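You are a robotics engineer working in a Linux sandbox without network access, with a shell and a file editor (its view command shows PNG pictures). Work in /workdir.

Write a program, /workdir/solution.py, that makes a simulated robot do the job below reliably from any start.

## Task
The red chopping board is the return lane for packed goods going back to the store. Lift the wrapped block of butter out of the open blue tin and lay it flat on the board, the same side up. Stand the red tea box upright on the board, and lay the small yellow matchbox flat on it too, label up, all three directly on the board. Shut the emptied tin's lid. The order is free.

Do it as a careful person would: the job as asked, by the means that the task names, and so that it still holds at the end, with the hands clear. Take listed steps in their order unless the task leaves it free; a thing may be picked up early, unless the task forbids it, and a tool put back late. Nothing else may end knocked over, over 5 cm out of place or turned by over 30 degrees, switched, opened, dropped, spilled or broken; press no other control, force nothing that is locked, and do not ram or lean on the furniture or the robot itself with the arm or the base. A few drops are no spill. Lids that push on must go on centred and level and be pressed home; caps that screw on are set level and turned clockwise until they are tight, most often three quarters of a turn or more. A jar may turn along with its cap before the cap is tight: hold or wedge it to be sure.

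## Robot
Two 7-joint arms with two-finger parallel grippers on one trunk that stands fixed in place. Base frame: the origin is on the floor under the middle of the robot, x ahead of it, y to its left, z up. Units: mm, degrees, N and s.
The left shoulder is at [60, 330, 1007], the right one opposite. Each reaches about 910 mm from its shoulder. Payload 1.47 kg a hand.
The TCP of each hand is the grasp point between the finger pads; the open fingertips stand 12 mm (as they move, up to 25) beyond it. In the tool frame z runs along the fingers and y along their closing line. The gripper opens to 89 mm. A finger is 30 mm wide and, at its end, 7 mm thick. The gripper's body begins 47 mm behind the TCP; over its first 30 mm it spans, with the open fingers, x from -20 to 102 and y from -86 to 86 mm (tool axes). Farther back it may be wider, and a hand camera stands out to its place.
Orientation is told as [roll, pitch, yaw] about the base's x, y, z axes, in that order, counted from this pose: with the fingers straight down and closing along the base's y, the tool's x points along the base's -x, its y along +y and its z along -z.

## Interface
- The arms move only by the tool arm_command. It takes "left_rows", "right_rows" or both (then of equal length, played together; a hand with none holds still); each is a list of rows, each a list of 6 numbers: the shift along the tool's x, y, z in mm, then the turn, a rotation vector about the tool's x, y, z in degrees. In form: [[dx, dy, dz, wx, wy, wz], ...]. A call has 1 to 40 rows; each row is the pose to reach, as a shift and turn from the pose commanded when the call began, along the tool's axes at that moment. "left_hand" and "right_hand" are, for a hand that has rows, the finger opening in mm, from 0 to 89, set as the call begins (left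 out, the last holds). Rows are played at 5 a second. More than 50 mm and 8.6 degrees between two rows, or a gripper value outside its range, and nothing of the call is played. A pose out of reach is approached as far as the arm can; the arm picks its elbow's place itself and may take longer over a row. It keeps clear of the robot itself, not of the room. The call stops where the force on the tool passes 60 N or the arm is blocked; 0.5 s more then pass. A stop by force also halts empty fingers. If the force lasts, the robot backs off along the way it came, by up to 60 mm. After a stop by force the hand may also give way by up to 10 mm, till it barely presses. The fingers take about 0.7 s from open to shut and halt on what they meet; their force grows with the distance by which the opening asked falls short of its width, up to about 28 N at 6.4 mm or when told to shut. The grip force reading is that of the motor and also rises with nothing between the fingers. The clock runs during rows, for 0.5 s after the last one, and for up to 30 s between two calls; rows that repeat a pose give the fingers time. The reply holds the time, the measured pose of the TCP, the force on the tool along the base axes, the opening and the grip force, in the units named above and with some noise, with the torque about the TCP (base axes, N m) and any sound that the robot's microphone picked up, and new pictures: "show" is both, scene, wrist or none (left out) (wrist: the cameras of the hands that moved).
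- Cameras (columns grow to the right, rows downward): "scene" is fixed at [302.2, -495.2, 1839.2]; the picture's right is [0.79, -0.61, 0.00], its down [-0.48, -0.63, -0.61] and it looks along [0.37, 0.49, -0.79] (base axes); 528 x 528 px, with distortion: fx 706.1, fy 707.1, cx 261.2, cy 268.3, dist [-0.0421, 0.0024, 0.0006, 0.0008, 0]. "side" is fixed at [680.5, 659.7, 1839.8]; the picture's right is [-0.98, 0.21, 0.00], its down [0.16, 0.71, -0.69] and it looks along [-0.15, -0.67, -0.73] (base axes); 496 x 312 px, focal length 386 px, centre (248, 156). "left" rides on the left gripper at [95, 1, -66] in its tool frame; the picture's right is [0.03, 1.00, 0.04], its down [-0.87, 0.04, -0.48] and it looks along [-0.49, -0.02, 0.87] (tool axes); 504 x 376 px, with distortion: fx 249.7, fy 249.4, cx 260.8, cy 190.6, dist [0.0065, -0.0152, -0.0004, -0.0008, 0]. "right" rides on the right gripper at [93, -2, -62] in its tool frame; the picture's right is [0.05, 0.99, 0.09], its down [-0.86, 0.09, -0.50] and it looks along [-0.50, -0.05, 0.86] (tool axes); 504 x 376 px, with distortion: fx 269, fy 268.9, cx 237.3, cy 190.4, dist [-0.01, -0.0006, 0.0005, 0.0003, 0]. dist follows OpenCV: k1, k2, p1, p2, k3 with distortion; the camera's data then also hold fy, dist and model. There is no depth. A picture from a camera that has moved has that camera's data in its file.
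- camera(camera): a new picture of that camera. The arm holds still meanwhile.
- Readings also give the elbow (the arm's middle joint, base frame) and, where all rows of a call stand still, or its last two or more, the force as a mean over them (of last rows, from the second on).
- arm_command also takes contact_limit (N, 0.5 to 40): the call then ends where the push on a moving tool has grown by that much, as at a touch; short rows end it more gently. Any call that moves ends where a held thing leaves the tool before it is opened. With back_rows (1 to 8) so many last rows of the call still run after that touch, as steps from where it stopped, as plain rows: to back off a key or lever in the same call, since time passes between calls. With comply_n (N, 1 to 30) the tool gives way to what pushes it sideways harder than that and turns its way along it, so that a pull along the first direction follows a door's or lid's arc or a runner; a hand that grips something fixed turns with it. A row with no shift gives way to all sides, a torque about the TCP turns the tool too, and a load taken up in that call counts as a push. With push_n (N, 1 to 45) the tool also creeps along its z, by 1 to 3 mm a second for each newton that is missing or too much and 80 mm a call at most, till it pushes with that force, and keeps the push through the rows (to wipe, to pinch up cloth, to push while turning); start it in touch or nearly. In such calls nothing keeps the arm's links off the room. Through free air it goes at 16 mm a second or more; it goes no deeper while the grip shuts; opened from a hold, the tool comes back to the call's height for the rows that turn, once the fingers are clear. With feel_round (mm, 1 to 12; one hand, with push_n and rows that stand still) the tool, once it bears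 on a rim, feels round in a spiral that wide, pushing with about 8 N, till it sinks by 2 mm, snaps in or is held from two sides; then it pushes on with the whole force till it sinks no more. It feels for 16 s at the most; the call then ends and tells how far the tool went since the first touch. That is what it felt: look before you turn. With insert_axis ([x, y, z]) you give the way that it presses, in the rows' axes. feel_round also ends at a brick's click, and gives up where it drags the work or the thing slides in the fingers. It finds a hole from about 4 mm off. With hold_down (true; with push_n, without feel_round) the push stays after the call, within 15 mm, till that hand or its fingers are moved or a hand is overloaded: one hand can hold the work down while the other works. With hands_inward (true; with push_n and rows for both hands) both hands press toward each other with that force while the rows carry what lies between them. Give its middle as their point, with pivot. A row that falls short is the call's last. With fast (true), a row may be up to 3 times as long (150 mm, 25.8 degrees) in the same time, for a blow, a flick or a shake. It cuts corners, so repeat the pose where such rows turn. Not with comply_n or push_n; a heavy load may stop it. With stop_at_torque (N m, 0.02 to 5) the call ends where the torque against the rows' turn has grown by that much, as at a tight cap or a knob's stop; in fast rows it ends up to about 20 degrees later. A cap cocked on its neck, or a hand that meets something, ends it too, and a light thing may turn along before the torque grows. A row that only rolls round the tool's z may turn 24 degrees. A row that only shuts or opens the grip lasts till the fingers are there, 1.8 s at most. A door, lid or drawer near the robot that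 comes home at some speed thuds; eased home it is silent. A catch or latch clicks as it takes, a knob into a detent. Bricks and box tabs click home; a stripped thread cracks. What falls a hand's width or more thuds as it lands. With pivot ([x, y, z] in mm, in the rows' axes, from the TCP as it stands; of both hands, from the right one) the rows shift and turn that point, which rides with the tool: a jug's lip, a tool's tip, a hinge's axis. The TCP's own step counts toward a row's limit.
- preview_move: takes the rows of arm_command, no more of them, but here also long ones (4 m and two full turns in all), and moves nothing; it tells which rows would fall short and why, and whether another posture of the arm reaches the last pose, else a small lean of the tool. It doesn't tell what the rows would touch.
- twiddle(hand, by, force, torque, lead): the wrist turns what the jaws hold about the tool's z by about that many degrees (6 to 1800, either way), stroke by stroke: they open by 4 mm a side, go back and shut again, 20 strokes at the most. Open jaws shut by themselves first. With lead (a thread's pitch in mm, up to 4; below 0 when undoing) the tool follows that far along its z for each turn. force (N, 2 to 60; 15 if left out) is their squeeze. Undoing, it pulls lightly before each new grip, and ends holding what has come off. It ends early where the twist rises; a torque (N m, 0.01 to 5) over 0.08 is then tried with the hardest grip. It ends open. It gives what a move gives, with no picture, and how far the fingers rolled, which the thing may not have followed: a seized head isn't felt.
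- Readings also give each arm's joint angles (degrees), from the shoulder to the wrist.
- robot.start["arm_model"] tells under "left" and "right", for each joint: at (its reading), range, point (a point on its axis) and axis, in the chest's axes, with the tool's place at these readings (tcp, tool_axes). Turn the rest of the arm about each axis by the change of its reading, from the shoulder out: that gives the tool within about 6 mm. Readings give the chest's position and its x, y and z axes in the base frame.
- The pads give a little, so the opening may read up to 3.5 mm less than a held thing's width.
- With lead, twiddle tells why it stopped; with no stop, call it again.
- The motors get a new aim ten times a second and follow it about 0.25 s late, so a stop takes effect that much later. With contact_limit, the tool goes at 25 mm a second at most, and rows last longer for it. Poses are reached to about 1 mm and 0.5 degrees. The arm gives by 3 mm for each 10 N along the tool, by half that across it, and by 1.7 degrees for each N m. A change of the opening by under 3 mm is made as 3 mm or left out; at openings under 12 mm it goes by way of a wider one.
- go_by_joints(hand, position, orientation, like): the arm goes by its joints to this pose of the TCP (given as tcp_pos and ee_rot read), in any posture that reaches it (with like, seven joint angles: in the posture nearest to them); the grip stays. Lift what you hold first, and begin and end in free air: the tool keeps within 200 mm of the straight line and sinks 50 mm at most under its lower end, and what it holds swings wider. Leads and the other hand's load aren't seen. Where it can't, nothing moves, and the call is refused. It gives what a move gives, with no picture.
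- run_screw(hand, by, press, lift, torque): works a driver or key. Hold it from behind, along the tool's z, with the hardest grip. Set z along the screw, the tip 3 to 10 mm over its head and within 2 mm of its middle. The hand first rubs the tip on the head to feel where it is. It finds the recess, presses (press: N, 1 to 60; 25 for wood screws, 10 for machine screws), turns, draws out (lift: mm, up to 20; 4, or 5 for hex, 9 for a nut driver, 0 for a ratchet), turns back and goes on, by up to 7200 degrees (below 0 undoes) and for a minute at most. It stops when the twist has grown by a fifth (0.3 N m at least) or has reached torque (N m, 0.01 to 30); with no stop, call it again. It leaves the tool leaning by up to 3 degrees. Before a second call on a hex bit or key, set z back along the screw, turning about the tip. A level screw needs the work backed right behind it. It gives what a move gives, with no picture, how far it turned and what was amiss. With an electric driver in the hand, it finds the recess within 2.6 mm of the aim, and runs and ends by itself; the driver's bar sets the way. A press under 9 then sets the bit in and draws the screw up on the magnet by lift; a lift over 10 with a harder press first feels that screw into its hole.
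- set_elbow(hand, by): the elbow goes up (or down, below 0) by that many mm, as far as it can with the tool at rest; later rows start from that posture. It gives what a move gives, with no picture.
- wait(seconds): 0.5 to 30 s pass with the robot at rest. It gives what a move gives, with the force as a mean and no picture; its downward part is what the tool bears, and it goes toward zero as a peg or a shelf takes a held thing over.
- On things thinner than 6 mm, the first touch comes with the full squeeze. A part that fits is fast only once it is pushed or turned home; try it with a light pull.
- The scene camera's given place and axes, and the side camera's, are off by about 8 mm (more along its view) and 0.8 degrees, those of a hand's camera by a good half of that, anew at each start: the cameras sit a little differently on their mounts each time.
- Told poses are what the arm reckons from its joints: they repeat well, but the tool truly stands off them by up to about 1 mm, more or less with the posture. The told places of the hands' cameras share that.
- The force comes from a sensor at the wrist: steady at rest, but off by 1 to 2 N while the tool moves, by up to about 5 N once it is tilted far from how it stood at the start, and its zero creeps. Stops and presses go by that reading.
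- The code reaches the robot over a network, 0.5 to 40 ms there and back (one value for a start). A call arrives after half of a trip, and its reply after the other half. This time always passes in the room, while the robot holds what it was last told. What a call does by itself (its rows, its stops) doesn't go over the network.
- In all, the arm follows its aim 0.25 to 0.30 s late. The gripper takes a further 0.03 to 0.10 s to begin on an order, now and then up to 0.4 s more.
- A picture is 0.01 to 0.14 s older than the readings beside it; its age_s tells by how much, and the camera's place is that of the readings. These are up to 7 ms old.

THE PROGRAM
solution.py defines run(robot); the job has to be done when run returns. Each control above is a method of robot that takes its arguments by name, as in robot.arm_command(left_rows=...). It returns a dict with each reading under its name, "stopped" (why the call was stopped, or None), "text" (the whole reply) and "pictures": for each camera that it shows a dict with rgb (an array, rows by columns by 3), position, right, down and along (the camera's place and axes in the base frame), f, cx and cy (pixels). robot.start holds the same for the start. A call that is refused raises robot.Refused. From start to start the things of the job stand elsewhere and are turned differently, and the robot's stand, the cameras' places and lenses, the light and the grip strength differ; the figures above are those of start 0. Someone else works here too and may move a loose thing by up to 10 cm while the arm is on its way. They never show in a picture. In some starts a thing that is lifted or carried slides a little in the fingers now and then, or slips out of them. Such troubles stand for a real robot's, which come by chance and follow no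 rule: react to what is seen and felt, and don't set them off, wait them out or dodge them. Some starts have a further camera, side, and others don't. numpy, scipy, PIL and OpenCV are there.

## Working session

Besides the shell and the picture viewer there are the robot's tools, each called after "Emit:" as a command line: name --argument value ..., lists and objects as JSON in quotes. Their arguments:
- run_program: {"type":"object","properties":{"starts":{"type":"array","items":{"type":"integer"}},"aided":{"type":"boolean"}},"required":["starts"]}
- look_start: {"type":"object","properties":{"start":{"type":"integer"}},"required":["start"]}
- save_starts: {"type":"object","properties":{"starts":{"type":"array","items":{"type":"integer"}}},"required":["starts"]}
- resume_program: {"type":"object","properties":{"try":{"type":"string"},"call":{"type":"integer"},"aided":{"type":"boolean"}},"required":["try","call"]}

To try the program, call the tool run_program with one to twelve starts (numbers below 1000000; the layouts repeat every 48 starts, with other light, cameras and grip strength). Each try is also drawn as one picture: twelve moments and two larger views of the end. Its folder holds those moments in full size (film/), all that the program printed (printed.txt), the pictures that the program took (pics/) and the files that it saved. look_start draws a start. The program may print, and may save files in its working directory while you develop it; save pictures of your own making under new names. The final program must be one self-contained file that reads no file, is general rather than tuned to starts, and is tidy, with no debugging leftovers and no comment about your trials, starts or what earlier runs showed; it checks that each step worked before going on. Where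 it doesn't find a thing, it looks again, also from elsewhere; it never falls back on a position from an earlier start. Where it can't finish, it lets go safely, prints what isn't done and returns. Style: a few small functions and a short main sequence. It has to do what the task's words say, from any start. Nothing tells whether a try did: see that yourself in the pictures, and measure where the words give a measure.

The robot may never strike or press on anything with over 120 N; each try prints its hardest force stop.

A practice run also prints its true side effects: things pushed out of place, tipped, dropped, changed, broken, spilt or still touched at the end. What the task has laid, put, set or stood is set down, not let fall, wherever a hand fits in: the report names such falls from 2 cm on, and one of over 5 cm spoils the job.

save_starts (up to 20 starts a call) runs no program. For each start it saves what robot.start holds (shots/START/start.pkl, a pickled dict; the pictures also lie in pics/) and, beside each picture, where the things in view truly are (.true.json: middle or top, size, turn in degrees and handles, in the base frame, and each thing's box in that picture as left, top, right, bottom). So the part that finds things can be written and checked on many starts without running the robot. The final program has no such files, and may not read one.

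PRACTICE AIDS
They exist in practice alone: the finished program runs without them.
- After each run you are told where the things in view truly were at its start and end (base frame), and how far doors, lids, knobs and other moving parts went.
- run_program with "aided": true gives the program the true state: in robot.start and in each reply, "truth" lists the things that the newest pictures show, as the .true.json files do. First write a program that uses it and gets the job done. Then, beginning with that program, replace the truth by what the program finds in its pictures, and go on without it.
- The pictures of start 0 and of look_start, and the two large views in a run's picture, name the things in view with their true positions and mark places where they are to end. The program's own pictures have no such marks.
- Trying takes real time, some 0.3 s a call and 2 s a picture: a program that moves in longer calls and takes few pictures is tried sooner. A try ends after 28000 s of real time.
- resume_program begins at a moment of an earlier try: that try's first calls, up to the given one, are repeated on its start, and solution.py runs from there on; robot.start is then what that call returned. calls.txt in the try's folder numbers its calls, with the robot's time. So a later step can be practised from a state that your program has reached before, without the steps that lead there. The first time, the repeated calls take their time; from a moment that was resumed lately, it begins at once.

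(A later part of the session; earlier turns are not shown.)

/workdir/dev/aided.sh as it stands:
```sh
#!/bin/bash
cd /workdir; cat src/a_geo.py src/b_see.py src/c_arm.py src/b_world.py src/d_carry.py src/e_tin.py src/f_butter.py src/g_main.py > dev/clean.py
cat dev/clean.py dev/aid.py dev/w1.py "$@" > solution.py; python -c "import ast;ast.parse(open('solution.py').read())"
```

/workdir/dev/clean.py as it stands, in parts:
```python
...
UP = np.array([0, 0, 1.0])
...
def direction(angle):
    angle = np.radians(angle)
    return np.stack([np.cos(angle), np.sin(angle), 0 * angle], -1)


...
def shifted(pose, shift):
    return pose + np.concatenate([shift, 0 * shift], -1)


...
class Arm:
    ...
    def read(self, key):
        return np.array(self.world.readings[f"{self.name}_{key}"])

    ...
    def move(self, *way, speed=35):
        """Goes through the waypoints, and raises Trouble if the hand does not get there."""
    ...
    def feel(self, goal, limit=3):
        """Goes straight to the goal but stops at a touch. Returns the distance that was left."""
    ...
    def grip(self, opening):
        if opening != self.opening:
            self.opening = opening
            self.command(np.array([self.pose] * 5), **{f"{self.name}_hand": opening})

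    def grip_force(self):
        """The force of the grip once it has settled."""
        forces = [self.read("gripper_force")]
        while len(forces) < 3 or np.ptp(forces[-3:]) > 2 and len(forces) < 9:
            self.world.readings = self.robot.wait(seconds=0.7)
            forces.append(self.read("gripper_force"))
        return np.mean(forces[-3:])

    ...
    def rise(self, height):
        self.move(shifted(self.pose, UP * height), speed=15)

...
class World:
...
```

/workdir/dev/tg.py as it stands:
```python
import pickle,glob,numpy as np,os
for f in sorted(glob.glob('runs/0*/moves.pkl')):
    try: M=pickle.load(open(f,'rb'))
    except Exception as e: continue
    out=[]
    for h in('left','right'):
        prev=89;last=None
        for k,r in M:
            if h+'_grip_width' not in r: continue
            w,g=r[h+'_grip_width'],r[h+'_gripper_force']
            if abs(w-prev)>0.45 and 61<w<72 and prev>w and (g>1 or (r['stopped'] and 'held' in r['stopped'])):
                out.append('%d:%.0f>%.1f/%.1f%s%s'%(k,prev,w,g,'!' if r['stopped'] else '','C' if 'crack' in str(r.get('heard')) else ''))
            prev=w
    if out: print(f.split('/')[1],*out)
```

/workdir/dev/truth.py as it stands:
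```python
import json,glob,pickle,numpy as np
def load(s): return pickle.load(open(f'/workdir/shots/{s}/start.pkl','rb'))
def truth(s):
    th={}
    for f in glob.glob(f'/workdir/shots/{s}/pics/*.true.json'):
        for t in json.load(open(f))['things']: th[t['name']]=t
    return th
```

```bash
cd /workdir && cat dev/data.py; python dev/tg.py | tail -125 | awk '{printf "%s | ", $0} END {print ""}' | sed 's/_start/_/g' | cut -c1-7000
```

```text
import os; os.environ["OMP_NUM_THREADS"]=os.environ["OPENBLAS_NUM_THREADS"]="1"
import sys,glob,os; sys.path.insert(0,'/workdir/dev')
from truth import *; from logs import *; from mont import mont
exec(open('/workdir/src/a_geo.py').read())
def boxes(K):
    B={}
    if 'pantry tin lid' in K:
        L=K['pantry tin lid']; yaw=float(bearing(np.array(L['axis']))-90); B['tin']=Box(np.array(L['pivot'])-65*direction(yaw)-52*UP,yaw,SIZES['tin'],name="tin"); B['lid']=lid_box(B['tin'],L['now'])
    for n,m in {'board':'chopping board','cup':'mate cup','tea box':'tea box','matchbox':'matchbox','butter':'butter'}.items():
        if m in K: B[n]=Box(np.array(K[m]['centre'],float),wrap(K[m].get('yaw',0),180),SIZES[n])
    return B
def shots():
    for s in range(36):
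        st=load(s); B=boxes(truth(s))
        for c,p in st['pictures'].items(): yield f's{s}',c,p,B,st
LOGS='022_start0 024_start1 024_start2 024_start10 024_start11 024_start19 024_start31 028_start20 028_start25 028_start27'.split()
def logged(logs=LOGS):
    for d in logs:
        for i,e in enumerate(loadlog(d)):
            if e[0]!='start': yield f'{d}:{i}',e[1],e[2],boxes(e[4]),e[5]
def draw(view,p,items,crop=None):
    lens=np.array([[p["f"],0,p["cx"]],[0,p.get("fy",p["f"]),p["cy"]],UP])
    im=cv2.undistort(np.ascontiguousarray(p['rgb'][...,::-1]),lens,np.array(p.get('dist',[0.]*5)))
    k=2; im=cv2.resize(im,None,fx=k,fy=k,interpolation=cv2.INTER_CUBIC)
    for b,col in items:
        if b is None: continue
        P=b.edge_points().reshape(12,-1,3); px=(view.project(P)+0.5+0.5j)*k-0.5-0.5j; ok=(P-view.position)@np.array(p['along'])>10
        for e,o in zip(px,ok):
            if o.sum()>1: cv2.polylines(im,[np.int32(np.c_[e[o].real,e[o].imag]*16)],False,col,1,cv2.LINE_AA,4)
    if crop is not None:
        c=view.project(crop[0])*k; r=int(crop[1]*k); im=cv2.getRectSubPix(im,(r*8//3,2*r),(float(np.clip(c.real,0,im.shape[1]-1)),float(np.clip(c.imag,0,im.shape[0]-1))))
    return im
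031_19 28:71>69.2/7.5 | 031_2 62:71>70.0/9.6 | 042_11 28:71>68.7/7.5 296:76>61.2/23.7 | 042_2 29:71>70.0/10.1 | 042_31 29:71>68.9/3.6 31:69>68.3/5.4 | 042_35 30:71>68.8/9.7 | 050_11 38:72>68.7/8.8 168:82>63.6/24.8 209:76>62.0/16.0 250:70>61.2/16.3 291:70>61.2/14.1 363:70>61.2/14.2 | 050_19 32:72>69.2/7.3 | 050_2 55:72>69.6/8.2 | 050_28 33:72>68.4/4.1 41:72>68.0/5.6 | 050_31 32:72>68.9/2.9 40:72>68.3/5.0 | 050_35 35:72>68.8/9.2 | 051_11 30:72>68.7/8.5 | 051_18 33:72>69.6/8.2 | 051_19 40:72>69.6/7.4 | 051_26 32:72>70.0/7.2 | 051_5 30:72>69.1/4.9 | 051_8 32:72>69.3/5.2 36:69>68.7/5.4 | 052_48 30:72>69.2/5.5 34:69>66.0/0.0! 64:72>69.2/5.5 | 052_49 32:72>68.9/4.6 38:72>68.3/7.2 | 052_51 33:72>69.5/9.5 37:70>67.5/0.0! | 052_52 35:72>68.6/5.2 39:69>65.5/0.1! 66:72>68.6/5.1 | 052_54 36:72>69.6/6.8 | 052_55 34:72>68.8/5.3 40:72>68.5/6.7 | 052_57 33:72>68.8/4.8 | 052_58 32:72>69.7/5.8 | 052_60 30:72>69.2/5.8 | 052_61 30:72>69.6/6.7 | 052_62 38:72>70.0/7.0 | 052_63 32:72>69.2/5.6 | 060_35 29:89>68.8/11.2 | 060_48 27:89>68.8/10.2 | 060_51 37:89>69.5/12.3 | 060_52 32:89>67.9/7.6 36:76>65.9/7.9 40:66>63.6/0.0! 65:89>66.7/2.5 69:76>65.9/8.1 | 060_55 31:89>68.5/7.0 35:76>67.0/10.0 38:67>66.2/9.3 | 060_57 38:89>68.4/7.4 42:76>67.6/11.3 | 063_64 30:89>67.2/5.7 34:76>63.6/0.2!C | 063_65 47:89>68.8/9.4 | 063_68 48:89>68.5/7.1 52:76>66.8/8.6 | 063_69 67:89>68.8/8.6 | 063_70 47:89>69.2/7.9 | 063_71 50:89>70.1/7.6 55:70>69.6/7.5! | 063_72 27:89>69.2/10.3 | 063_73 45:89>66.0/0.0!C 53:76>63.6/0.1! | 063_75 47:89>69.2/8.4 | 063_77 46:89>69.6/9.5 29:89>69.6/9.2 | 063_81 30:89>69.4/8.2 | 063_82 31:89>68.5/6.1 35:76>66.8/7.5 | 064_73 2:73>69.6/1.4 8:73>69.6/1.1 11:73>69.6/1.7 14:74>68.4/0.0!C | 065_64 2:73>69.2/0.0! 50:73>64.8/0.0!C | 066_73 2:72>66.9/3.9 5:72>67.2/2.5 8:72>66.3/1.5! 23:72>66.3/1.4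 38:72>66.0/2.2 41:72>66.0/2.2 44:72>66.0/2.4 47:72>66.0/2.6 50:72>66.0/2.4 53:72>66.0/1.4! 56:72>66.0/2.3 59:72>65.7/1.8 80:76>66.0/1.3 122:72>65.1/3.5 125:72>65.1/4.0 128:72>65.1/4.2 131:72>65.1/3.8 134:72>64.8/2.2!C | 067_64 2:72>67.7/6.1 5:72>66.8/2.2! 8:72>65.6/0.1!C | 070_73 2:72>68.4/5.4 5:72>68.1/3.4 8:72>68.1/2.8 11:72>67.5/4.1 14:72>68.1/3.2 | 071_64 2:72>68.3/3.6 5:72>67.7/2.5! 8:72>67.7/2.3 11:72>67.2/4.4 14:72>67.7/2.0 17:72>67.7/1.8 20:72>67.7/2.1 23:72>67.7/2.0 26:72>67.2/3.7 29:72>67.7/2.7 32:72>67.7/1.8 35:72>66.8/0.1!C | 072_52 2:72>68.6/5.3 5:72>68.2/6.7 8:72>68.2/6.5 11:72>68.2/6.3 14:72>68.2/6.5 17:72>68.2/5.9 20:72>68.2/6.2 23:72>68.2/6.5 26:72>68.6/6.2 29:72>68.6/5.1 32:72>68.6/4.9 35:72>68.6/5.3 38:72>68.2/6.4 41:72>68.2/6.4 44:72>68.2/6.2 47:72>68.2/6.2 50:72>68.6/5.8 53:72>68.6/4.2 56:72>68.6/4.7 59:72>68.2/5.5 62:72>68.6/5.9 65:72>68.6/4.6 68:72>68.2/5.4 71:72>68.2/6.3 74:72>68.2/6.2 | 074_50 46:73>68.4/4.1 | 074_53 30:73>69.6/4.5 128:68>61.5/1.1 | 074_56 49:73>69.6/7.9 | 074_59 30:73>68.8/3.2 | 074_64 31:73>68.3/3.7 | 074_66 29:73>68.6/4.9 33:69>66.7/0.0! | 074_67 48:73>68.6/4.7 | 074_73 47:73>68.7/3.9 | 074_74 30:73>69.7/6.5 | 074_76 30:73>68.8/4.0 33:69>68.0/5.8 | 074_78 30:73>69.9/6.0 | 074_79 29:73>69.2/7.7 | 087_100 31:73>68.6/8.1 | 087_101 37:73>69.3/5.2 | 087_103 31:73>69.2/5.8 | 087_104 47:73>69.3/5.6 | 087_66 29:73>68.6/4.9 | 087_80 31:73>69.6/6.2 | 087_83 31:73>69.2/5.1 | 087_96 35:73>68.8/4.8 | 087_97 49:73>68.7/6.9 | 087_98 71:73>68.8/4.9 | 087_99 51:73>69.4/6.6 | 088_105 30:73>69.2/9.0 | 088_106 32:73>69.6/10.8 | 088_107 51:73>69.6/6.1 | 088_108 28:73>69.4/8.7 | 088_109 28:73>69.7/9.3 85:68>61.2/1.1 | 088_110 29:73>68.7/4.3 | 088_111 58:73>69.2/5.0 | 088_112 31:73>69.6/6.1 | 088_113 50:73>69.1/5.2 | 088_114 31:73>68.3/4.4 | 088_115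 47:73>69.0/5.9 | 088_116 29:73>69.6/6.7 | 089_117 46:73>69.6/9.0 79:73>69.9/9.2 | 089_118 52:73>68.9/5.4 58:69>68.3/5.3! 101:68>61.9/1.3 | 089_119 54:73>68.9/4.0 | 089_120 28:73>69.6/6.1 | 089_121 47:73>69.5/6.2 | 089_122 33:73>69.6/6.1 | 089_123 52:73>69.3/5.7 | 089_124 30:73>69.2/6.1 | 089_125 48:73>70.0/11.5 30:73>69.6/10.4 | 089_126 32:73>68.8/3.8 | 089_127 31:73>68.9/4.2 34:69>68.4/3.3 | 089_128 52:73>69.5/7.6 | 090_117 50:73>69.6/9.3 53:70>67.3/0.1! 76:73>69.6/8.9 | 090_129 30:73>69.0/7.9 | 090_130 30:73>69.2/4.9 | 090_131 34:73>68.3/3.8 37:69>68.3/3.7 38:68>66.9/0.1! 64:73>68.3/3.3 68:74>68.0/4.7 | 090_144 30:73>68.8/5.1 | 090_145 51:73>69.5/6.1 55:70>67.1/0.0! 80:73>69.5/6.1 | 090_146 49:72>66.3/0.1! | 090_147 53:73>68.8/3.2 | 090_148 31:73>69.5/7.8 | 090_149 32:73>69.1/5.8 36:69>66.5/0.0! | 090_150 32:73>69.5/8.5 | 090_151 29:73>69.5/7.7 | 
```

```bash
cd /workdir && cat dev/x9.py; sed -n 46,57p runs/090_start146/calls.txt | cut -c1-150; cat > dev/x15.py <<'E'
def _run(robot):
    w=World(robot); a=w.arms[0]; a.opening=66
    def g(o):
        a.grip(o); print(o,a.read('grip_width'),a.read('gripper_force'),w.readings.get('heard') or '',(w.readings['stopped'] or '')[28:60],end=' '); print('F %.1f'%a.grip_force(),a.read('grip_width'))
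    p=a.pose
    a.grip(85); a.move(shifted(p,-40*direction(p[5]))); a.grip(73); g(67)
    a.grip(85); a.move(p)
    a.grip(75); g(65)
    a.grip(76); g(64)
    a.rise(62); print(a.read('grip_width'),a.read('gripper_force'),a.read('ft_force'))
    a.feel(shifted(a.pose,-80*UP)); a.grip(85); a.rise(80)
E
dev/aided.sh dev/x15.py
```

```text
def _run(robot):
    w=World(robot); arm=min(w.arms,key=lambda a:a.pose[2]); p0=arm.pose
    def go(o,n=5,poses=None,**k):
        arm.opening=o; arm.command(np.array([p0]*n if poses is None else poses),**{arm.name+'_hand':o},**k); return ('!' if w.readings['stopped'] else '')+str(w.readings.get('heard') or '')
    def test(start,o,N=10,**k):
        out=[]
        for i in range(N):
            go(start,3)
            s=go(o,**k); a=arm.read('gripper_force'); w.readings=robot.wait(seconds=1.5); b=arm.read('gripper_force'); s+=str(w.readings.get('heard') or '')
            out.append('%s%s%.1f/%.1f'%(s,'(%.0f)'%a if abs(a-b)>1.5 else '',arm.read('grip_width'),b))
            if 'crack' in s: break
        print(start,o,*out,flush=True)
        return 'crack' in s
    for a in PLAN:
        if test(*a): break
    go(89)
PLAN=[(72,67,25)]
46 119.1 s arm_command
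47 119.1 s camera
48 121.1 s arm_command
49 122.7 s arm_command
50 123.9 s wait
51 125.1 s wait
52 126.9 s arm_command
53 128.7 s arm_command
54 129.9 s wait
55 131.2 s wait
56 133.0 s arm_command
57 134.4 s arm_command
```

Emit:
resume_program --try "090_start146" --call 55 --aided true

```text
start 146: the program ran to its end; ended at 165 s after 21 calls; force stops 0; side effects: tea box broken; picture: runs/091_start146/film.png
truly, at the start (base frame, mm): butter middle [641.0, 400.0, 918.0], turned 122.0 degrees; chopping board middle [448.0, 672.0, 902.0], turned -133.0 degrees; tea box middle [456.0, 413.0, 956.0], turned -55.0 degrees; matchbox middle [206.0, 827.0, 904.0], turned -36.0 degrees; pantry tin lid middle [706.0, 441.0, 1064.0], turned to 87.3 degrees (shut 0.0, open 105.0)
truly, at the end (base frame, mm): butter middle [641.0, 400.0, 918.0], turned 122.0 degrees; chopping board middle [450.0, 673.0, 902.0], turned -133.0 degrees; tea box middle [456.0, 411.0, 956.0], turned -55.0 degrees; matchbox middle [413.0, 639.0, 916.0], turned -133.0 degrees; pantry tin lid middle [706.0, 441.0, 1064.0], turned to 87.3 degrees (shut 0.0, open 105.0); pantry tin middle [652.0, 406.0, 946.0], turned -57.0 degrees; glass bowl middle [687.0, 718.0, 947.0], turned -61.0 degrees; straw tin lid middle [824.0, 610.0, 1102.0], turned -121.0 degrees; straw tin middle [824.0, 610.0, 996.0], turned -121.0 degrees; painted jug middle [653.0, -647.0, 1014.0], turned -142.0 degrees
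truly, parts that move: pantry tin lid turns from 0 (shut) to 105 (open) degrees: 87.3 at the start, 87.3 to 87.3 on the way, 87.3 at the end; matchbox tray slides from 0 (shut) to 38 (open) mm: 0 at the start, 0 to 0 on the way, 0 at the end
67 66.9 0.0   F 0.1 66.9
65 65.2 1.1   F 1.1 65.2
64 64.0 0.0 crack : the held thing left the tool;  F 0.0 64.0
64.0 0.2 [ 0.1  0.2 -0.2]
t=165 calls 21
```

```bash
cd /workdir && for d in runs/06[4-9]_* runs/07[0-3]_*; do echo "== $d"; grep -v -e '^truly' -e '^t=' $d/printed.txt | cut -c1-330 | head -14; done
```

```text
== runs/064_start73
73 69 69.6/1.0 69.3/1.8 69.6/0.3 69.6/1.5
73 68 !crack68.4/0.0
== runs/065_start64
73 69 !69.2/0.0 69.2/0.1 69.2/0.1 69.2/0.0
73 68 68.0/0.0 68.0/0.0 68.0/0.0 68.0/0.0
73 67 67.2/0.0 67.2/0.0 67.2/0.0 67.2/0.1
73 66 66.5/0.8 66.5/0.0 66.5/0.0 66.5/0.1
73 65 !crack64.8/0.0
== runs/066_start73
72 66 66.9/3.5 67.2/2.8 !66.0/1.6 66.3/0.5 66.9/0.9 66.3/1.3 66.9/0.7 66.3/1.2 66.3/0.8 66.3/1.4 66.3/0.9 66.9/0.4
72 65 66.0/2.3 66.0/2.5 66.0/2.0 66.0/2.6 66.0/2.4 !66.0/1.8 66.0/2.6 65.7/1.9
76 66 66.0/1.0 66.3/0.1 66.3/0.4 66.0/0.9 66.3/0.4 66.3/0.5 66.0/0.9 66.3/1.0
72 67 67.2/0.0 67.2/0.1 67.2/0.0 67.2/0.1 67.2/0.1 67.2/0.1 67.2/0.1 67.2/0.0 67.2/0.1 67.2/0.6 67.5/0.2 66.3/0.2
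72 64 65.1/3.9 65.1/4.1 65.1/4.1 65.1/4.3 !crack64.8/2.0
== runs/067_start64
72 66 67.7/6.0 !66.5/1.0 !crack65.6/0.0
== runs/068_start52
1.50 51.9 9.4 None
0.80 51.1 4.6 None
1.30 51.1 1.3 None
1.30 50.3 19.0 None
1.30 51.9 0.1 None
1.30 55.0 0.0 None
0.80 51.9 3.0 None
0.80 52.3 3.0 None
0.70 52.3 3.0 None
0.70 52.3 3.3 None
0.80 52.3 3.2 None
0.70 52.3 4.1 None
{'stopped': None, 'text': 'every row is in reach', 'every row is in reach': '', 'pictures': {}}
== runs/069_start52
1.50 51.9 9.4 None
time_s: 453.4
left_tcp_pos: [590.4, 53.3, 944.9]
left_ee_rot: [0.0, 29.8, -175.0]
left_ft_force: [0.2, -0.8, 0.6]
left_wrist_torque: [0.06, 0.03, 0.05]
left_grip_width: 51.9
left_gripper_force: 9.4
left_joint angles: [-1.4, 14.6, 35.1, 113.5, -44.5, 37.5, 68.1]
left_elbow: [175.9, 303.0, 1279.9]
right_tcp_pos: [429.0, -349.7, 1240.4]
right_ee_rot: [0.0, 45.1, -165.2]
right_ft_force: [0.1, 0.7, 0.1]
right_wrist_torque: [-0.08, 0.01, -0.07]
== runs/070_start73
72 67 68.4/5.3 68.1/2.6 68.1/2.5 67.5/4.0 68.1/2.9 !crack66.9/0.1
== runs/071_start64
72 67 68.3/3.7 !67.7/2.1 67.7/2.7 67.2/4.5 67.7/2.0 67.7/2.6 67.7/2.8 67.7/2.3 67.2/3.9 67.7/2.0 67.7/1.6 !crack66.8/0.0
== runs/072_start52
72 67 68.6/5.2 68.2/6.6 68.2/6.1 68.2/6.5 68.6/6.6 68.2/6.9 68.2/6.1 68.2/7.0 68.6/6.5 68.6/5.4 68.6/5.0 68.6/5.7 68.2/6.8 68.2/6.5 68.2/6.4 68.2/5.8 68.6/5.4 68.6/3.9 68.6/4.3 68.2/5.4 68.6/6.3 68.6/4.1 68.6/5.5 68.2/6.2 68.2/6.4
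== runs/073_start82
72 67 66.8/0.1 66.8/0.1 66.8/0.0 66.8/0.1 66.8/0.0 66.8/0.0 66.8/0.1 66.8/0.0 66.8/0.2 66.8/0.1 66.8/0.1 66.8/0.1 66.8/0.0 66.8/0.1 66.8/0.0 66.8/0.1 66.8/0.0 66.8/0.1 66.8/0.0 66.8/0.1 66.8/0.1 66.8/0.0 66.8/0.1 66.8/0.2 66.8/0.0
```

```bash
cd /workdir; ls; wc -l src/*; cat dev/aided.sh; cat src/a_geo.py src/b_see.py
```

```text
dev
pics
runs
shots
solution.py
src
start0
  215 src/a_geo.py
  180 src/b_see.py
   78 src/b_world.py
  185 src/c_arm.py
  150 src/d_carry.py
  174 src/e_tin.py
  224 src/f_butter.py
   84 src/g_main.py
 1290 total
#!/bin/bash
cd /workdir; cat src/a_geo.py src/b_see.py src/c_arm.py src/b_world.py src/d_carry.py src/e_tin.py src/f_butter.py src/g_main.py > dev/clean.py
cat dev/clean.py dev/aid.py dev/w1.py "$@" > solution.py; python -c "import ast;ast.parse(open('solution.py').read())"
"""Lays the butter, the tea box and the matchbox on the chopping board and shuts the tin.

Things are boxes of known size, found by fitting their outlines to pictures. A pose of a hand is
[x, y, z, roll, pitch, heading]: the heading points to the side that carries the camera, and with a
positive pitch the fingers point that way too. Units are mm, degrees and N.
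"""
from contextlib import suppress
from dataclasses import dataclass, replace
from functools import lru_cache, partial
from itertools import islice, product

import cv2
import numpy as np
from scipy.spatial.transform import Rotation

SIZES = {"board": (240, 360, 12), "tin": (130, 150, 100), "lid": (134, 152, 4),
         "tea box": (140, 70, 120), "matchbox": (55, 38, 16), "butter": (100, 55, 36), "cup": (86, 86, 95)}
GOODS = {"tea box": 120, "matchbox": -5, "butter": -95}  # their places along the board, away from the tin
GRIPS = {  # how far under a thing's width the fingers are told to close, and the force that is then enough
    "tea box": [(3, 3), (4, 2)], "matchbox": [(3, 8), (5, 8)], "butter": [(6, 7.5), (8, 5.5), (9, 4.5), (10, 3.5)]}
LIFTS = {"tea box": 62, "matchbox": 38, "butter": 48}  # they clear the board even if they slide down in the fingers
WALL, FLOOR = 3, 4  # thickness of the tin's walls and of its bottom
SHELF = 420  # free height under the shelf
OPEN = 89
UP = np.array([0, 0, 1.0])
CORNERS = np.array(list(product((-0.5, 0.5), repeat=3)))
EDGES = np.array([(i, i + bit) for bit in (4, 2, 1) for i in range(8) if not i & bit])
rng = np.random.default_rng(0)


class Trouble(Exception):
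    """A step did not go as planned."""


# ---------------------------------------------------------------- geometry

def wrap(angle, period=360):
    return (angle + period / 2) % period - period / 2


def direction(angle):
    angle = np.radians(angle)
    return np.stack([np.cos(angle), np.sin(angle), 0 * angle], -1)


def bearing(vector):
    return np.degrees(np.arctan2(vector[..., 1], vector[..., 0]))


def rotation(roll, pitch, yaw):
    angles = np.stack(np.broadcast_arrays(roll, pitch, yaw), -1).astype(float)
    turn = Rotation.from_euler("xyz", angles.reshape(-1, 3), degrees=True)
    return turn.as_matrix().reshape(angles.shape + (3,))


def tool_axes(pose):
    return rotation(-pose[..., 3], -pose[..., 4], pose[..., 5]) * [1, -1, -1]


def make_pose(position, roll, pitch, heading):
    return np.stack(np.broadcast_arrays(*np.moveaxis(position, -1, 0), roll, pitch, heading), -1)


def shifted(pose, shift):
    return pose + np.concatenate([shift, 0 * shift], -1)


def backed(pose, distance):
    """The pose drawn back along the fingers."""
    return shifted(pose, -distance * tool_axes(pose)[..., 2])


def from_above(poses, height):
    """Ways that come straight down to the poses."""
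    return np.stack([shifted(poses, UP * height), poses], -2)


def grid(*values):
    return np.array(list(product(*values)), float).T


def trace(points, spacing):
    """Points along a polyline, at most that far apart."""
    points = np.array(points, float)
    return np.concatenate([np.linspace(a, b, int(np.linalg.norm(b - a) / spacing) + 2)
                           for a, b in zip(points, points[1:])])


@dataclass
class Box:
    """A box, or an array of boxes. Pitch raises its -x end. The tin is hollow and the cup is round."""
    centre: np.ndarray
    yaw: float
    size: tuple
    pitch: float = 0
    name: str = ""

    @property
    def axes(self):
        return rotation(0, self.pitch, self.yaw)

    @property
    def top(self):
        return self.centre[..., 2] + self.size[2] / 2

    def point(self, x, y, z=0):
        local = np.stack(np.broadcast_arrays(x, y, z), -1)
        return self.centre + (self.axes @ local[..., None])[..., 0]

    def local(self, points):
        return (points - self.centre) @ self.axes

    def pick(self, index):
        return replace(self, centre=self.centre[index], yaw=self.yaw[index])

    def grown(self, *amounts):
        return replace(self, size=np.add(self.size, amounts))

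    def corners(self):
        return self.centre[..., None, :] + (CORNERS * self.size) @ self.axes.swapaxes(-1, -2)

    def offset(self, other):
        """The greatest distance between corresponding corners."""
        return np.linalg.norm(self.corners() - other.corners(), axis=-1).max()

    def edge_points(self, count=7):
        ends = self.corners()[..., EDGES, :]
        points = np.linspace(ends[..., 0, :], ends[..., 1, :], count, axis=-2)
        return points.reshape(points.shape[:-3] + (-1, 3))

    def distance(self, points):
        x, y, z = np.moveaxis(np.abs(self.local(points)) - np.divide(self.size, 2), -1, 0)
        side = np.maximum(x, y)
        if self.name == "cup":
            side = np.hypot(x + self.size[0] / 2, y + self.size[1] / 2) - self.size[0] / 2
        if self.name == "tin":
            side = np.maximum(side, 0.7 * (x + y) + 4)  # the corners are rounded
            side = np.abs(side + WALL / 2) - WALL / 2
        return np.maximum(side, z)


def lid_point(tin, angle, radius, above):
    """A point at that radius from the hinge and that far above the outside of the lid."""
    hinge = Box(tin.point(tin.size[0] / 2, 0, tin.size[2] / 2 + 2), tin.yaw, (0, 0, 0), angle)
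    return hinge.point(-radius, 0, above + 2)


def lid_box(tin, angle):
    return Box(lid_point(tin, angle, tin.size[0] / 2, -2), tin.yaw, SIZES["lid"], angle)


def linkage(opening):
    """Angle of the finger links, and how far the fingertips stand beyond the TCP."""
    swing = np.arcsin((opening / 2 - 9) / 55)
    return swing, 55 * np.cos(swing) - 30


@lru_cache(None)
def hand_shape(opening):
    """Points on the edges of the fingers, palm, camera and wrist, in tool axes."""
    swing, tip = linkage(opening)
    y = opening / 2
    knuckle = (7, 35 + 54 * np.sin(swing + 0.41), 54 * np.cos(swing + 0.41) - 91)
    both_sides = [
        trace([(15, 13, -76), (15.5, y, tip - 45), (15.5, y, tip), (0, y, tip), (0, y + 7, tip),
               (15.5, y + 7, tip), (15.5, y + 7, tip - 8), (15.5, y + 13.3, tip - 8), (0, y + 13.3, tip - 8)], 5),
        trace([(15.5, y + 13.3, tip - 8), (15.5, y + 13.3, tip - 40), (13, y + 33, tip - 58), knuckle,
               (7, 45, -97)], 5),
        trace([(20, 0, -47), (20, 50, -47), (0, 50, -47)], 6),
        trace([(20, 50, -47), (28, 50, -100)], 6),
        trace([(45, 0, -150), (45, 0, -290), (32, 32, -290), (32, 32, -150), (0, 45, -150),
               (0, 45, -290)], 50)]
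    one_side = [trace([(35, 14, -100), (66, 16, -72), (90, 16, -59), (108, 16, -85), (35, 14, -125)], 9),
                trace([(-33, 15, -78), (-57, 15, -78), (-57, 15, -115)], 15)]
    half = np.concatenate(both_sides + [part * [-1, 1, 1] for part in both_sides] + one_side)
    return np.unique(np.concatenate([half, half * [1, -1, 1]]), axis=0)


def clearance(poses, shape, obstacles):
    """For each pose, the least distance from a shape in tool axes to the obstacles."""
    points = poses[..., None, :3] + shape @ tool_axes(poses).swapaxes(-1, -2)
    return np.min([box.distance(points).min(-1) for box in obstacles], axis=0)


def is_clear(ways, shape, obstacles, margin):
    """For each way (an array of poses), whether the shape keeps that margin at all its poses."""
    clear = np.ones(len(ways), bool)
    for points in (shape[::11], shape):
        left = np.flatnonzero(clear)
        for first in range(0, len(left), 50):
            batch = left[first:first + 50]
            clear[batch] = clearance(ways[batch], points, obstacles).min(1) > margin
    return clear


def tips_at(point, roll, pitch, heading, opening):
    """The pose that puts the point midway between the fingertips there."""
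    return backed(make_pose(point, roll, pitch, heading), linkage(opening)[1])


def carried(poses, box, goals):
    """The poses that stand to the goals as the given ones stand to the box."""
    position = goals.point(*np.moveaxis(box.local(poses[..., :3]), -1, 0))
    return make_pose(position, poses[..., 3], poses[..., 4], poses[..., 5] + goals.yaw - box.yaw)


def room(boxes, obstacles):
    points = boxes.edge_points()
    return np.min([box.distance(points).min(-1) for box in obstacles], axis=0)


def inset(boxes, frame):
    """How far the boxes lie within the sides of the frame."""
    return (np.divide(frame.size, 2) - abs(frame.local(boxes.corners())))[..., :2].min((-1, -2))



# ---------------------------------------------------------------- seeing
# A colour is (lightness, red against green, green against blue), all three as logarithms.

COLOURS = {"board": ((3.9, 0.45, -0.3), (6, 1.3, 0.3)), "tea box": ((4.3, 0.45, -0.25), (6, 1.4, 0.6)),
           "tin": ((0, -0.8, -0.6), (6, -0.05, -0.05)), "matchbox": ((4.1, -0.15, 0.45), (6, 0.4, 1.6)),
           "butter": ((4.1, -0.2, 0.12), (6, 0.5, 0.65)), "finger": ((0, -0.2, -0.15), (4.9, 0.2, 0.2))}
OUTLINES = {"tea box": (132, 65, 120), "butter": (98, 54, 36), "matchbox": (55, 38, 1)}  # what shows of them
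SURE = {"board": 0.45, "tin": 0.5, "tea box": 0.55, "matchbox": 0.75, "butter": 0.65}  # least scores
BLURS = (10, 5, 2.5, 1)


class View:
    """A picture without its distortion. Given the arm, it corrects the camera's place and hides the fingers."""

    def __init__(self, picture, arm=None):
        self.focus, self.position, self.exact = picture["f"], np.array(picture["position"], float), bool(arm)
        lens = np.array([[self.focus, 0, picture["cx"]], [0, picture.get("fy", self.focus), picture["cy"]], UP])
        self.matrix = lens @ [picture["right"], picture["down"], picture["along"]]
        rgb = cv2.undistort(np.float32(picture["rgb"]) + 8, lens, np.array(picture.get("dist", [0.0] * 5)))
        hidden = np.uint8(rgb.min(-1) < 7)
        if arm:
            pose, shape = arm.pose, hand_shape(arm.opening)
            self.position += tool_axes(pose) @ arm.camera_shift
            for side in (1, -1):
                finger = shape[(side * shape[:, 1] > 0) & (shape[:, 2] > -70) & (abs(shape[:, 0]) < 16)]
                pixels = self.project(pose[:3] + finger @ tool_axes(pose).T)
                cv2.fillConvexPoly(hidden, cv2.convexHull(np.int32(np.c_[pixels.real, pixels.imag])), 1)
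        self.layers = {}
        for blur in BLURS:
            red, green, blue = cv2.split(np.log(cv2.GaussianBlur(rgb, (0, 0), blur).clip(8)))
            self.layers[blur] = cv2.merge([np.maximum(red, blue), red - green, green - blue])
            self.layers[blur][cv2.dilate(hidden, np.ones((7, 7))) > 0] = np.nan

    def project(self, points):
        """Pixels as complex numbers."""
        u, v, depth = np.moveaxis((points - self.position) @ self.matrix.T, -1, 0)
        return (u + 1j * v) / np.maximum(depth, 1)

    def colour(self, pixels, blur):
        pixels = pixels.astype(np.complex64)
        return cv2.remap(self.layers[blur], pixels.real, pixels.imag, cv2.INTER_LINEAR, borderValue=[np.nan] * 3)

    def spots(self, name, height):
        """The points at that height that show the thing's colour."""
        v, u = np.nonzero(likeness(self.layers[2.5], name) > 0.7)
        rays = np.c_[u, v, np.ones(len(u))] @ np.linalg.inv(self.matrix).T
        return self.position + rays * (height - self.position[2]) / np.minimum(rays[:, 2:], -1e-6)

    def support(self, boxes, name, blur, edges=True, unseen=0.7):
        """From 0 to 1, how well the outlines of the boxes follow borders with the thing's colour inside."""
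        eye = ((self.position - boxes.centre)[:, None] @ boxes.axes) * CORNERS[EDGES].sum(1)
        outline = edges & ((eye > np.divide(boxes.size, 2)).sum(-1) == 1)
        pixels = self.project(boxes.edge_points(5 + int(14 / blur))).reshape(*outline.shape, -1)[outline]
        owner, pieces = np.nonzero(outline)[0], np.diff(pixels) + 1e-6
        middles, normals = pixels[:, 1:] - pieces / 2, 1j * pieces / abs(pieces)
        normals *= (blur + 1) * np.sign(((middles - self.project(boxes.centre)[owner, None]) / normals).real)
        inside = self.colour(middles - normals, blur)
        change = (inside - self.colour(middles + normals, blur)) / [0.3, 0.2, 0.2]
        if name not in ("tin", "finger"):
            change[..., 0] = change[..., 0].clip(0)  # the other things are lighter than what they lie on
        contrast = (change ** 2).sum(-1)
        weight = np.minimum(abs(pieces), 30) * np.where(np.isnan(contrast), unseen, 1)
        alike = np.nan_to_num(likeness(inside, name) / 0.75, nan=1)
        if name == "butter":  # its pale wrapper may glare white
            alike[(inside[..., 0] > 5.5) & (abs(inside[..., 1:]).sum(-1) < 0.1)] = 1
        total, border, colour = (np.bincount(owner, np.nansum(weight * value, 1), len(eye))
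                                 for value in (1, contrast / (contrast + 1), alike))
        return border / (total + 1e-6) * np.minimum(colour / (total + 1e-6), 1) ** 2


def likeness(colours, name):
    low, high = np.float32(COLOURS[name])
    light, red, green = np.moveaxis(np.maximum(low - colours, colours - high), -1, 0)
    return np.clip(1 - np.maximum(light / 0.5, np.maximum(red, green) / 0.2), 0, 1)


def climb(score, seeds, step, blurs):
    """Improves the seeds by ever smaller random steps in ever sharper pictures. Returns the best and its score."""
    for blur in blurs:
        for shrink in (1, 0.7, 0.5, 0.3):
            noise = rng.normal(size=(len(seeds), 500 // len(seeds), len(step)))
            noise[:, 0] = 0
            trials = seeds[:, None] + noise * step * blur * shrink
            scores = score(trials.reshape(-1, len(step)), blur).reshape(len(seeds), -1)
            seeds = trials[np.arange(len(seeds)), scores.argmax(1)]
        seeds = seeds[np.argsort(-scores.max(1))[:int(2 * blur)]]
    return seeds[0], scores.max()


def camera_shift(shots):
    """How far a hand camera sits from its told place, from views of the open fingers and the hand's poses."""
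    def finger(pose, middle):
        return Box(pose[:3] + middle @ tool_axes(pose).T, pose[5], (30, 7, 40), -pose[4])

    def score(shifts, blur):
        return sum(view.support(finger(pose, [0, y, -8] - shifts), "finger", blur)
                   for view, pose in shots for y in (-48, 48))

    return climb(score, rng.normal(0, 4, (30, 3)), np.full(3, 0.5), BLURS[1:])[0]


def resting(world, name, places):
    """Boxes at the places (x, y, yaw), on the counter or on what lies there."""
    centre = np.insert(places[..., :2], 2, world.counter + SIZES[name][2] / 2, -1)
    if name in GOODS:
        for under, height in ((world.things["board"], SIZES["board"][2]), (world.things["tin"], FLOOR)):
            centre[..., 2] += height * (2 * abs(under.local(centre)) < under.size)[..., :2].all(-1)
    return Box(centre, places[..., 2], SIZES[name], name=name)


def match(world, view, name, places, blur):
    """Scores for places (x, y, yaw, angle of the lid) of a thing, a little higher where it was seen last."""
    boxes = resting(world, name, places)
    if name == "tin":
        angle = places[:, 3].clip(0, world.lid_limit)
        lid = view.support(lid_box(boxes, angle), name, blur, CORNERS[EDGES[:, 0], 0] < 0, 0.01)
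        boxes.centre[angle < 5, 2] += 5
        score = 0.6 * view.support(boxes, name, blur) + np.where(angle < 45, 0.25, 0.4) * lid
    else:
        size = OUTLINES.get(name, boxes.size)
        score = view.support(Box(boxes.point(0, 0, (boxes.size[2] - size[2]) / 2), boxes.yaw, size), name, blur)
    if name in world.things:
        known = world.things[name]
        change = np.c_[(boxes.centre - known.centre)[:, :2], wrap(boxes.yaw - known.yaw, 180)] / [25, 25, 15]
        score += 0.3 / (1 + (change ** 2).sum(1))
    return score


def likely_spots(world, view, name):
    """Points with the thing's colour that lie in the work area and do not belong to a larger thing."""
    spots = view.spots(name, world.counter + SIZES[name][2])
    spots = spots[(spots[:, 0] > 0) & (np.hypot(spots[:, 0], abs(spots[:, 1]) - 330) < 950)]
    if "board" in world.things:
        spots = spots[(abs(world.things["board"].local(spots) + [130, 0, 0]) < [300, 550, 200]).all(1)]
    if name in ("matchbox", "butter"):
        for other in world.things.keys() & {"tin", "tea box", "cup"}:
            spots = spots[world.things[other].distance(np.linspace(spots, view.position, 50)[:20]).min(0) > 5]
    if name == "butter" and not world.butter_lifted:
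        spots = spots[abs(world.things["tin"].local(spots)).max(1) < 80]
    return spots


def fit(world, view, name):
    """The place where the thing fits best into a view, and its score."""
    spots, size, score = likely_spots(world, view, name), SIZES[name], partial(match, world, view, name)
    if len(spots) == 0:
        return np.zeros(4), 0
    pixel = np.median(np.linalg.norm(spots - view.position, axis=1)) / view.focus
    blurs = [blur for blur in BLURS if blur <= max(size[1] / pixel / 10, 2.5)]
    seeds = np.c_[rng.choice(spots, 5000)[:, :2], rng.uniform((-90, -30), (90, 105), (5000, 2))]
    seeds[:, 2] += bearing(seeds)
    if name in world.things:
        seeds[:300, :3] = rng.normal([*world.things[name].centre[:2], world.things[name].yaw], [6, 6, 3], (300, 3))
    seeds = seeds[np.argsort(-score(seeds, blurs[0]))[:800]]
    distinct = np.unique(np.round(seeds / [size[1] / 3, size[1] / 3, 30, 90]), axis=0, return_index=True)[1]
    return climb(score, seeds[np.sort(distinct)[:30]], pixel * np.array([0.8, 0.8, 100 / max(size), 1.5]), blurs)


def consensus(world, views, name):
    """The place on which the views agree most, taken from an exact view if there is one, and its score."""
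    places, scores = map(np.array, zip(*(fit(world, view, name) for view in views)))
    votes = (scores - 0.3).clip(0) * [1 if view.exact else 0.4 for view in views]
    best = np.argmax(votes + (np.linalg.norm(places[:, None, :2] - places[:, :2], axis=2) < 55) @ votes)
    return places[best], scores[best]


def find_cup(world, views):
    """The cup that stands among the things, found by its bright rim, or None."""
    points = world.things["board"].point(*np.mgrid[-400:100:2, -550:550:2], SIZES["cup"][2] - 6)
    ring, votes = cv2.circle(np.zeros((41, 41), np.float32), (20, 20), 17, 1), 0
    for view in views:
        colour = view.colour(view.project(points), 1)
        pale = np.nan_to_num(colour[..., 0] - abs(colour[..., 1:]).sum(-1), nan=6)
        ridges = cv2.morphologyEx(pale, cv2.MORPH_TOPHAT, np.ones((9, 9))).clip(0, 0.8)
        rings = (cv2.filter2D(ridges, -1, ring / ring.sum()) - cv2.blur(ridges, (17, 17)) - 0.2).clip(0)
        votes += rings if view.exact else 0.5 * cv2.dilate(rings, np.ones((25, 25)))
    rim = points.reshape(-1, 3)[votes.argmax()]
    return resting(world, "cup", np.r_[rim[:2], 0]) if votes.max() > 0.15 else None
```

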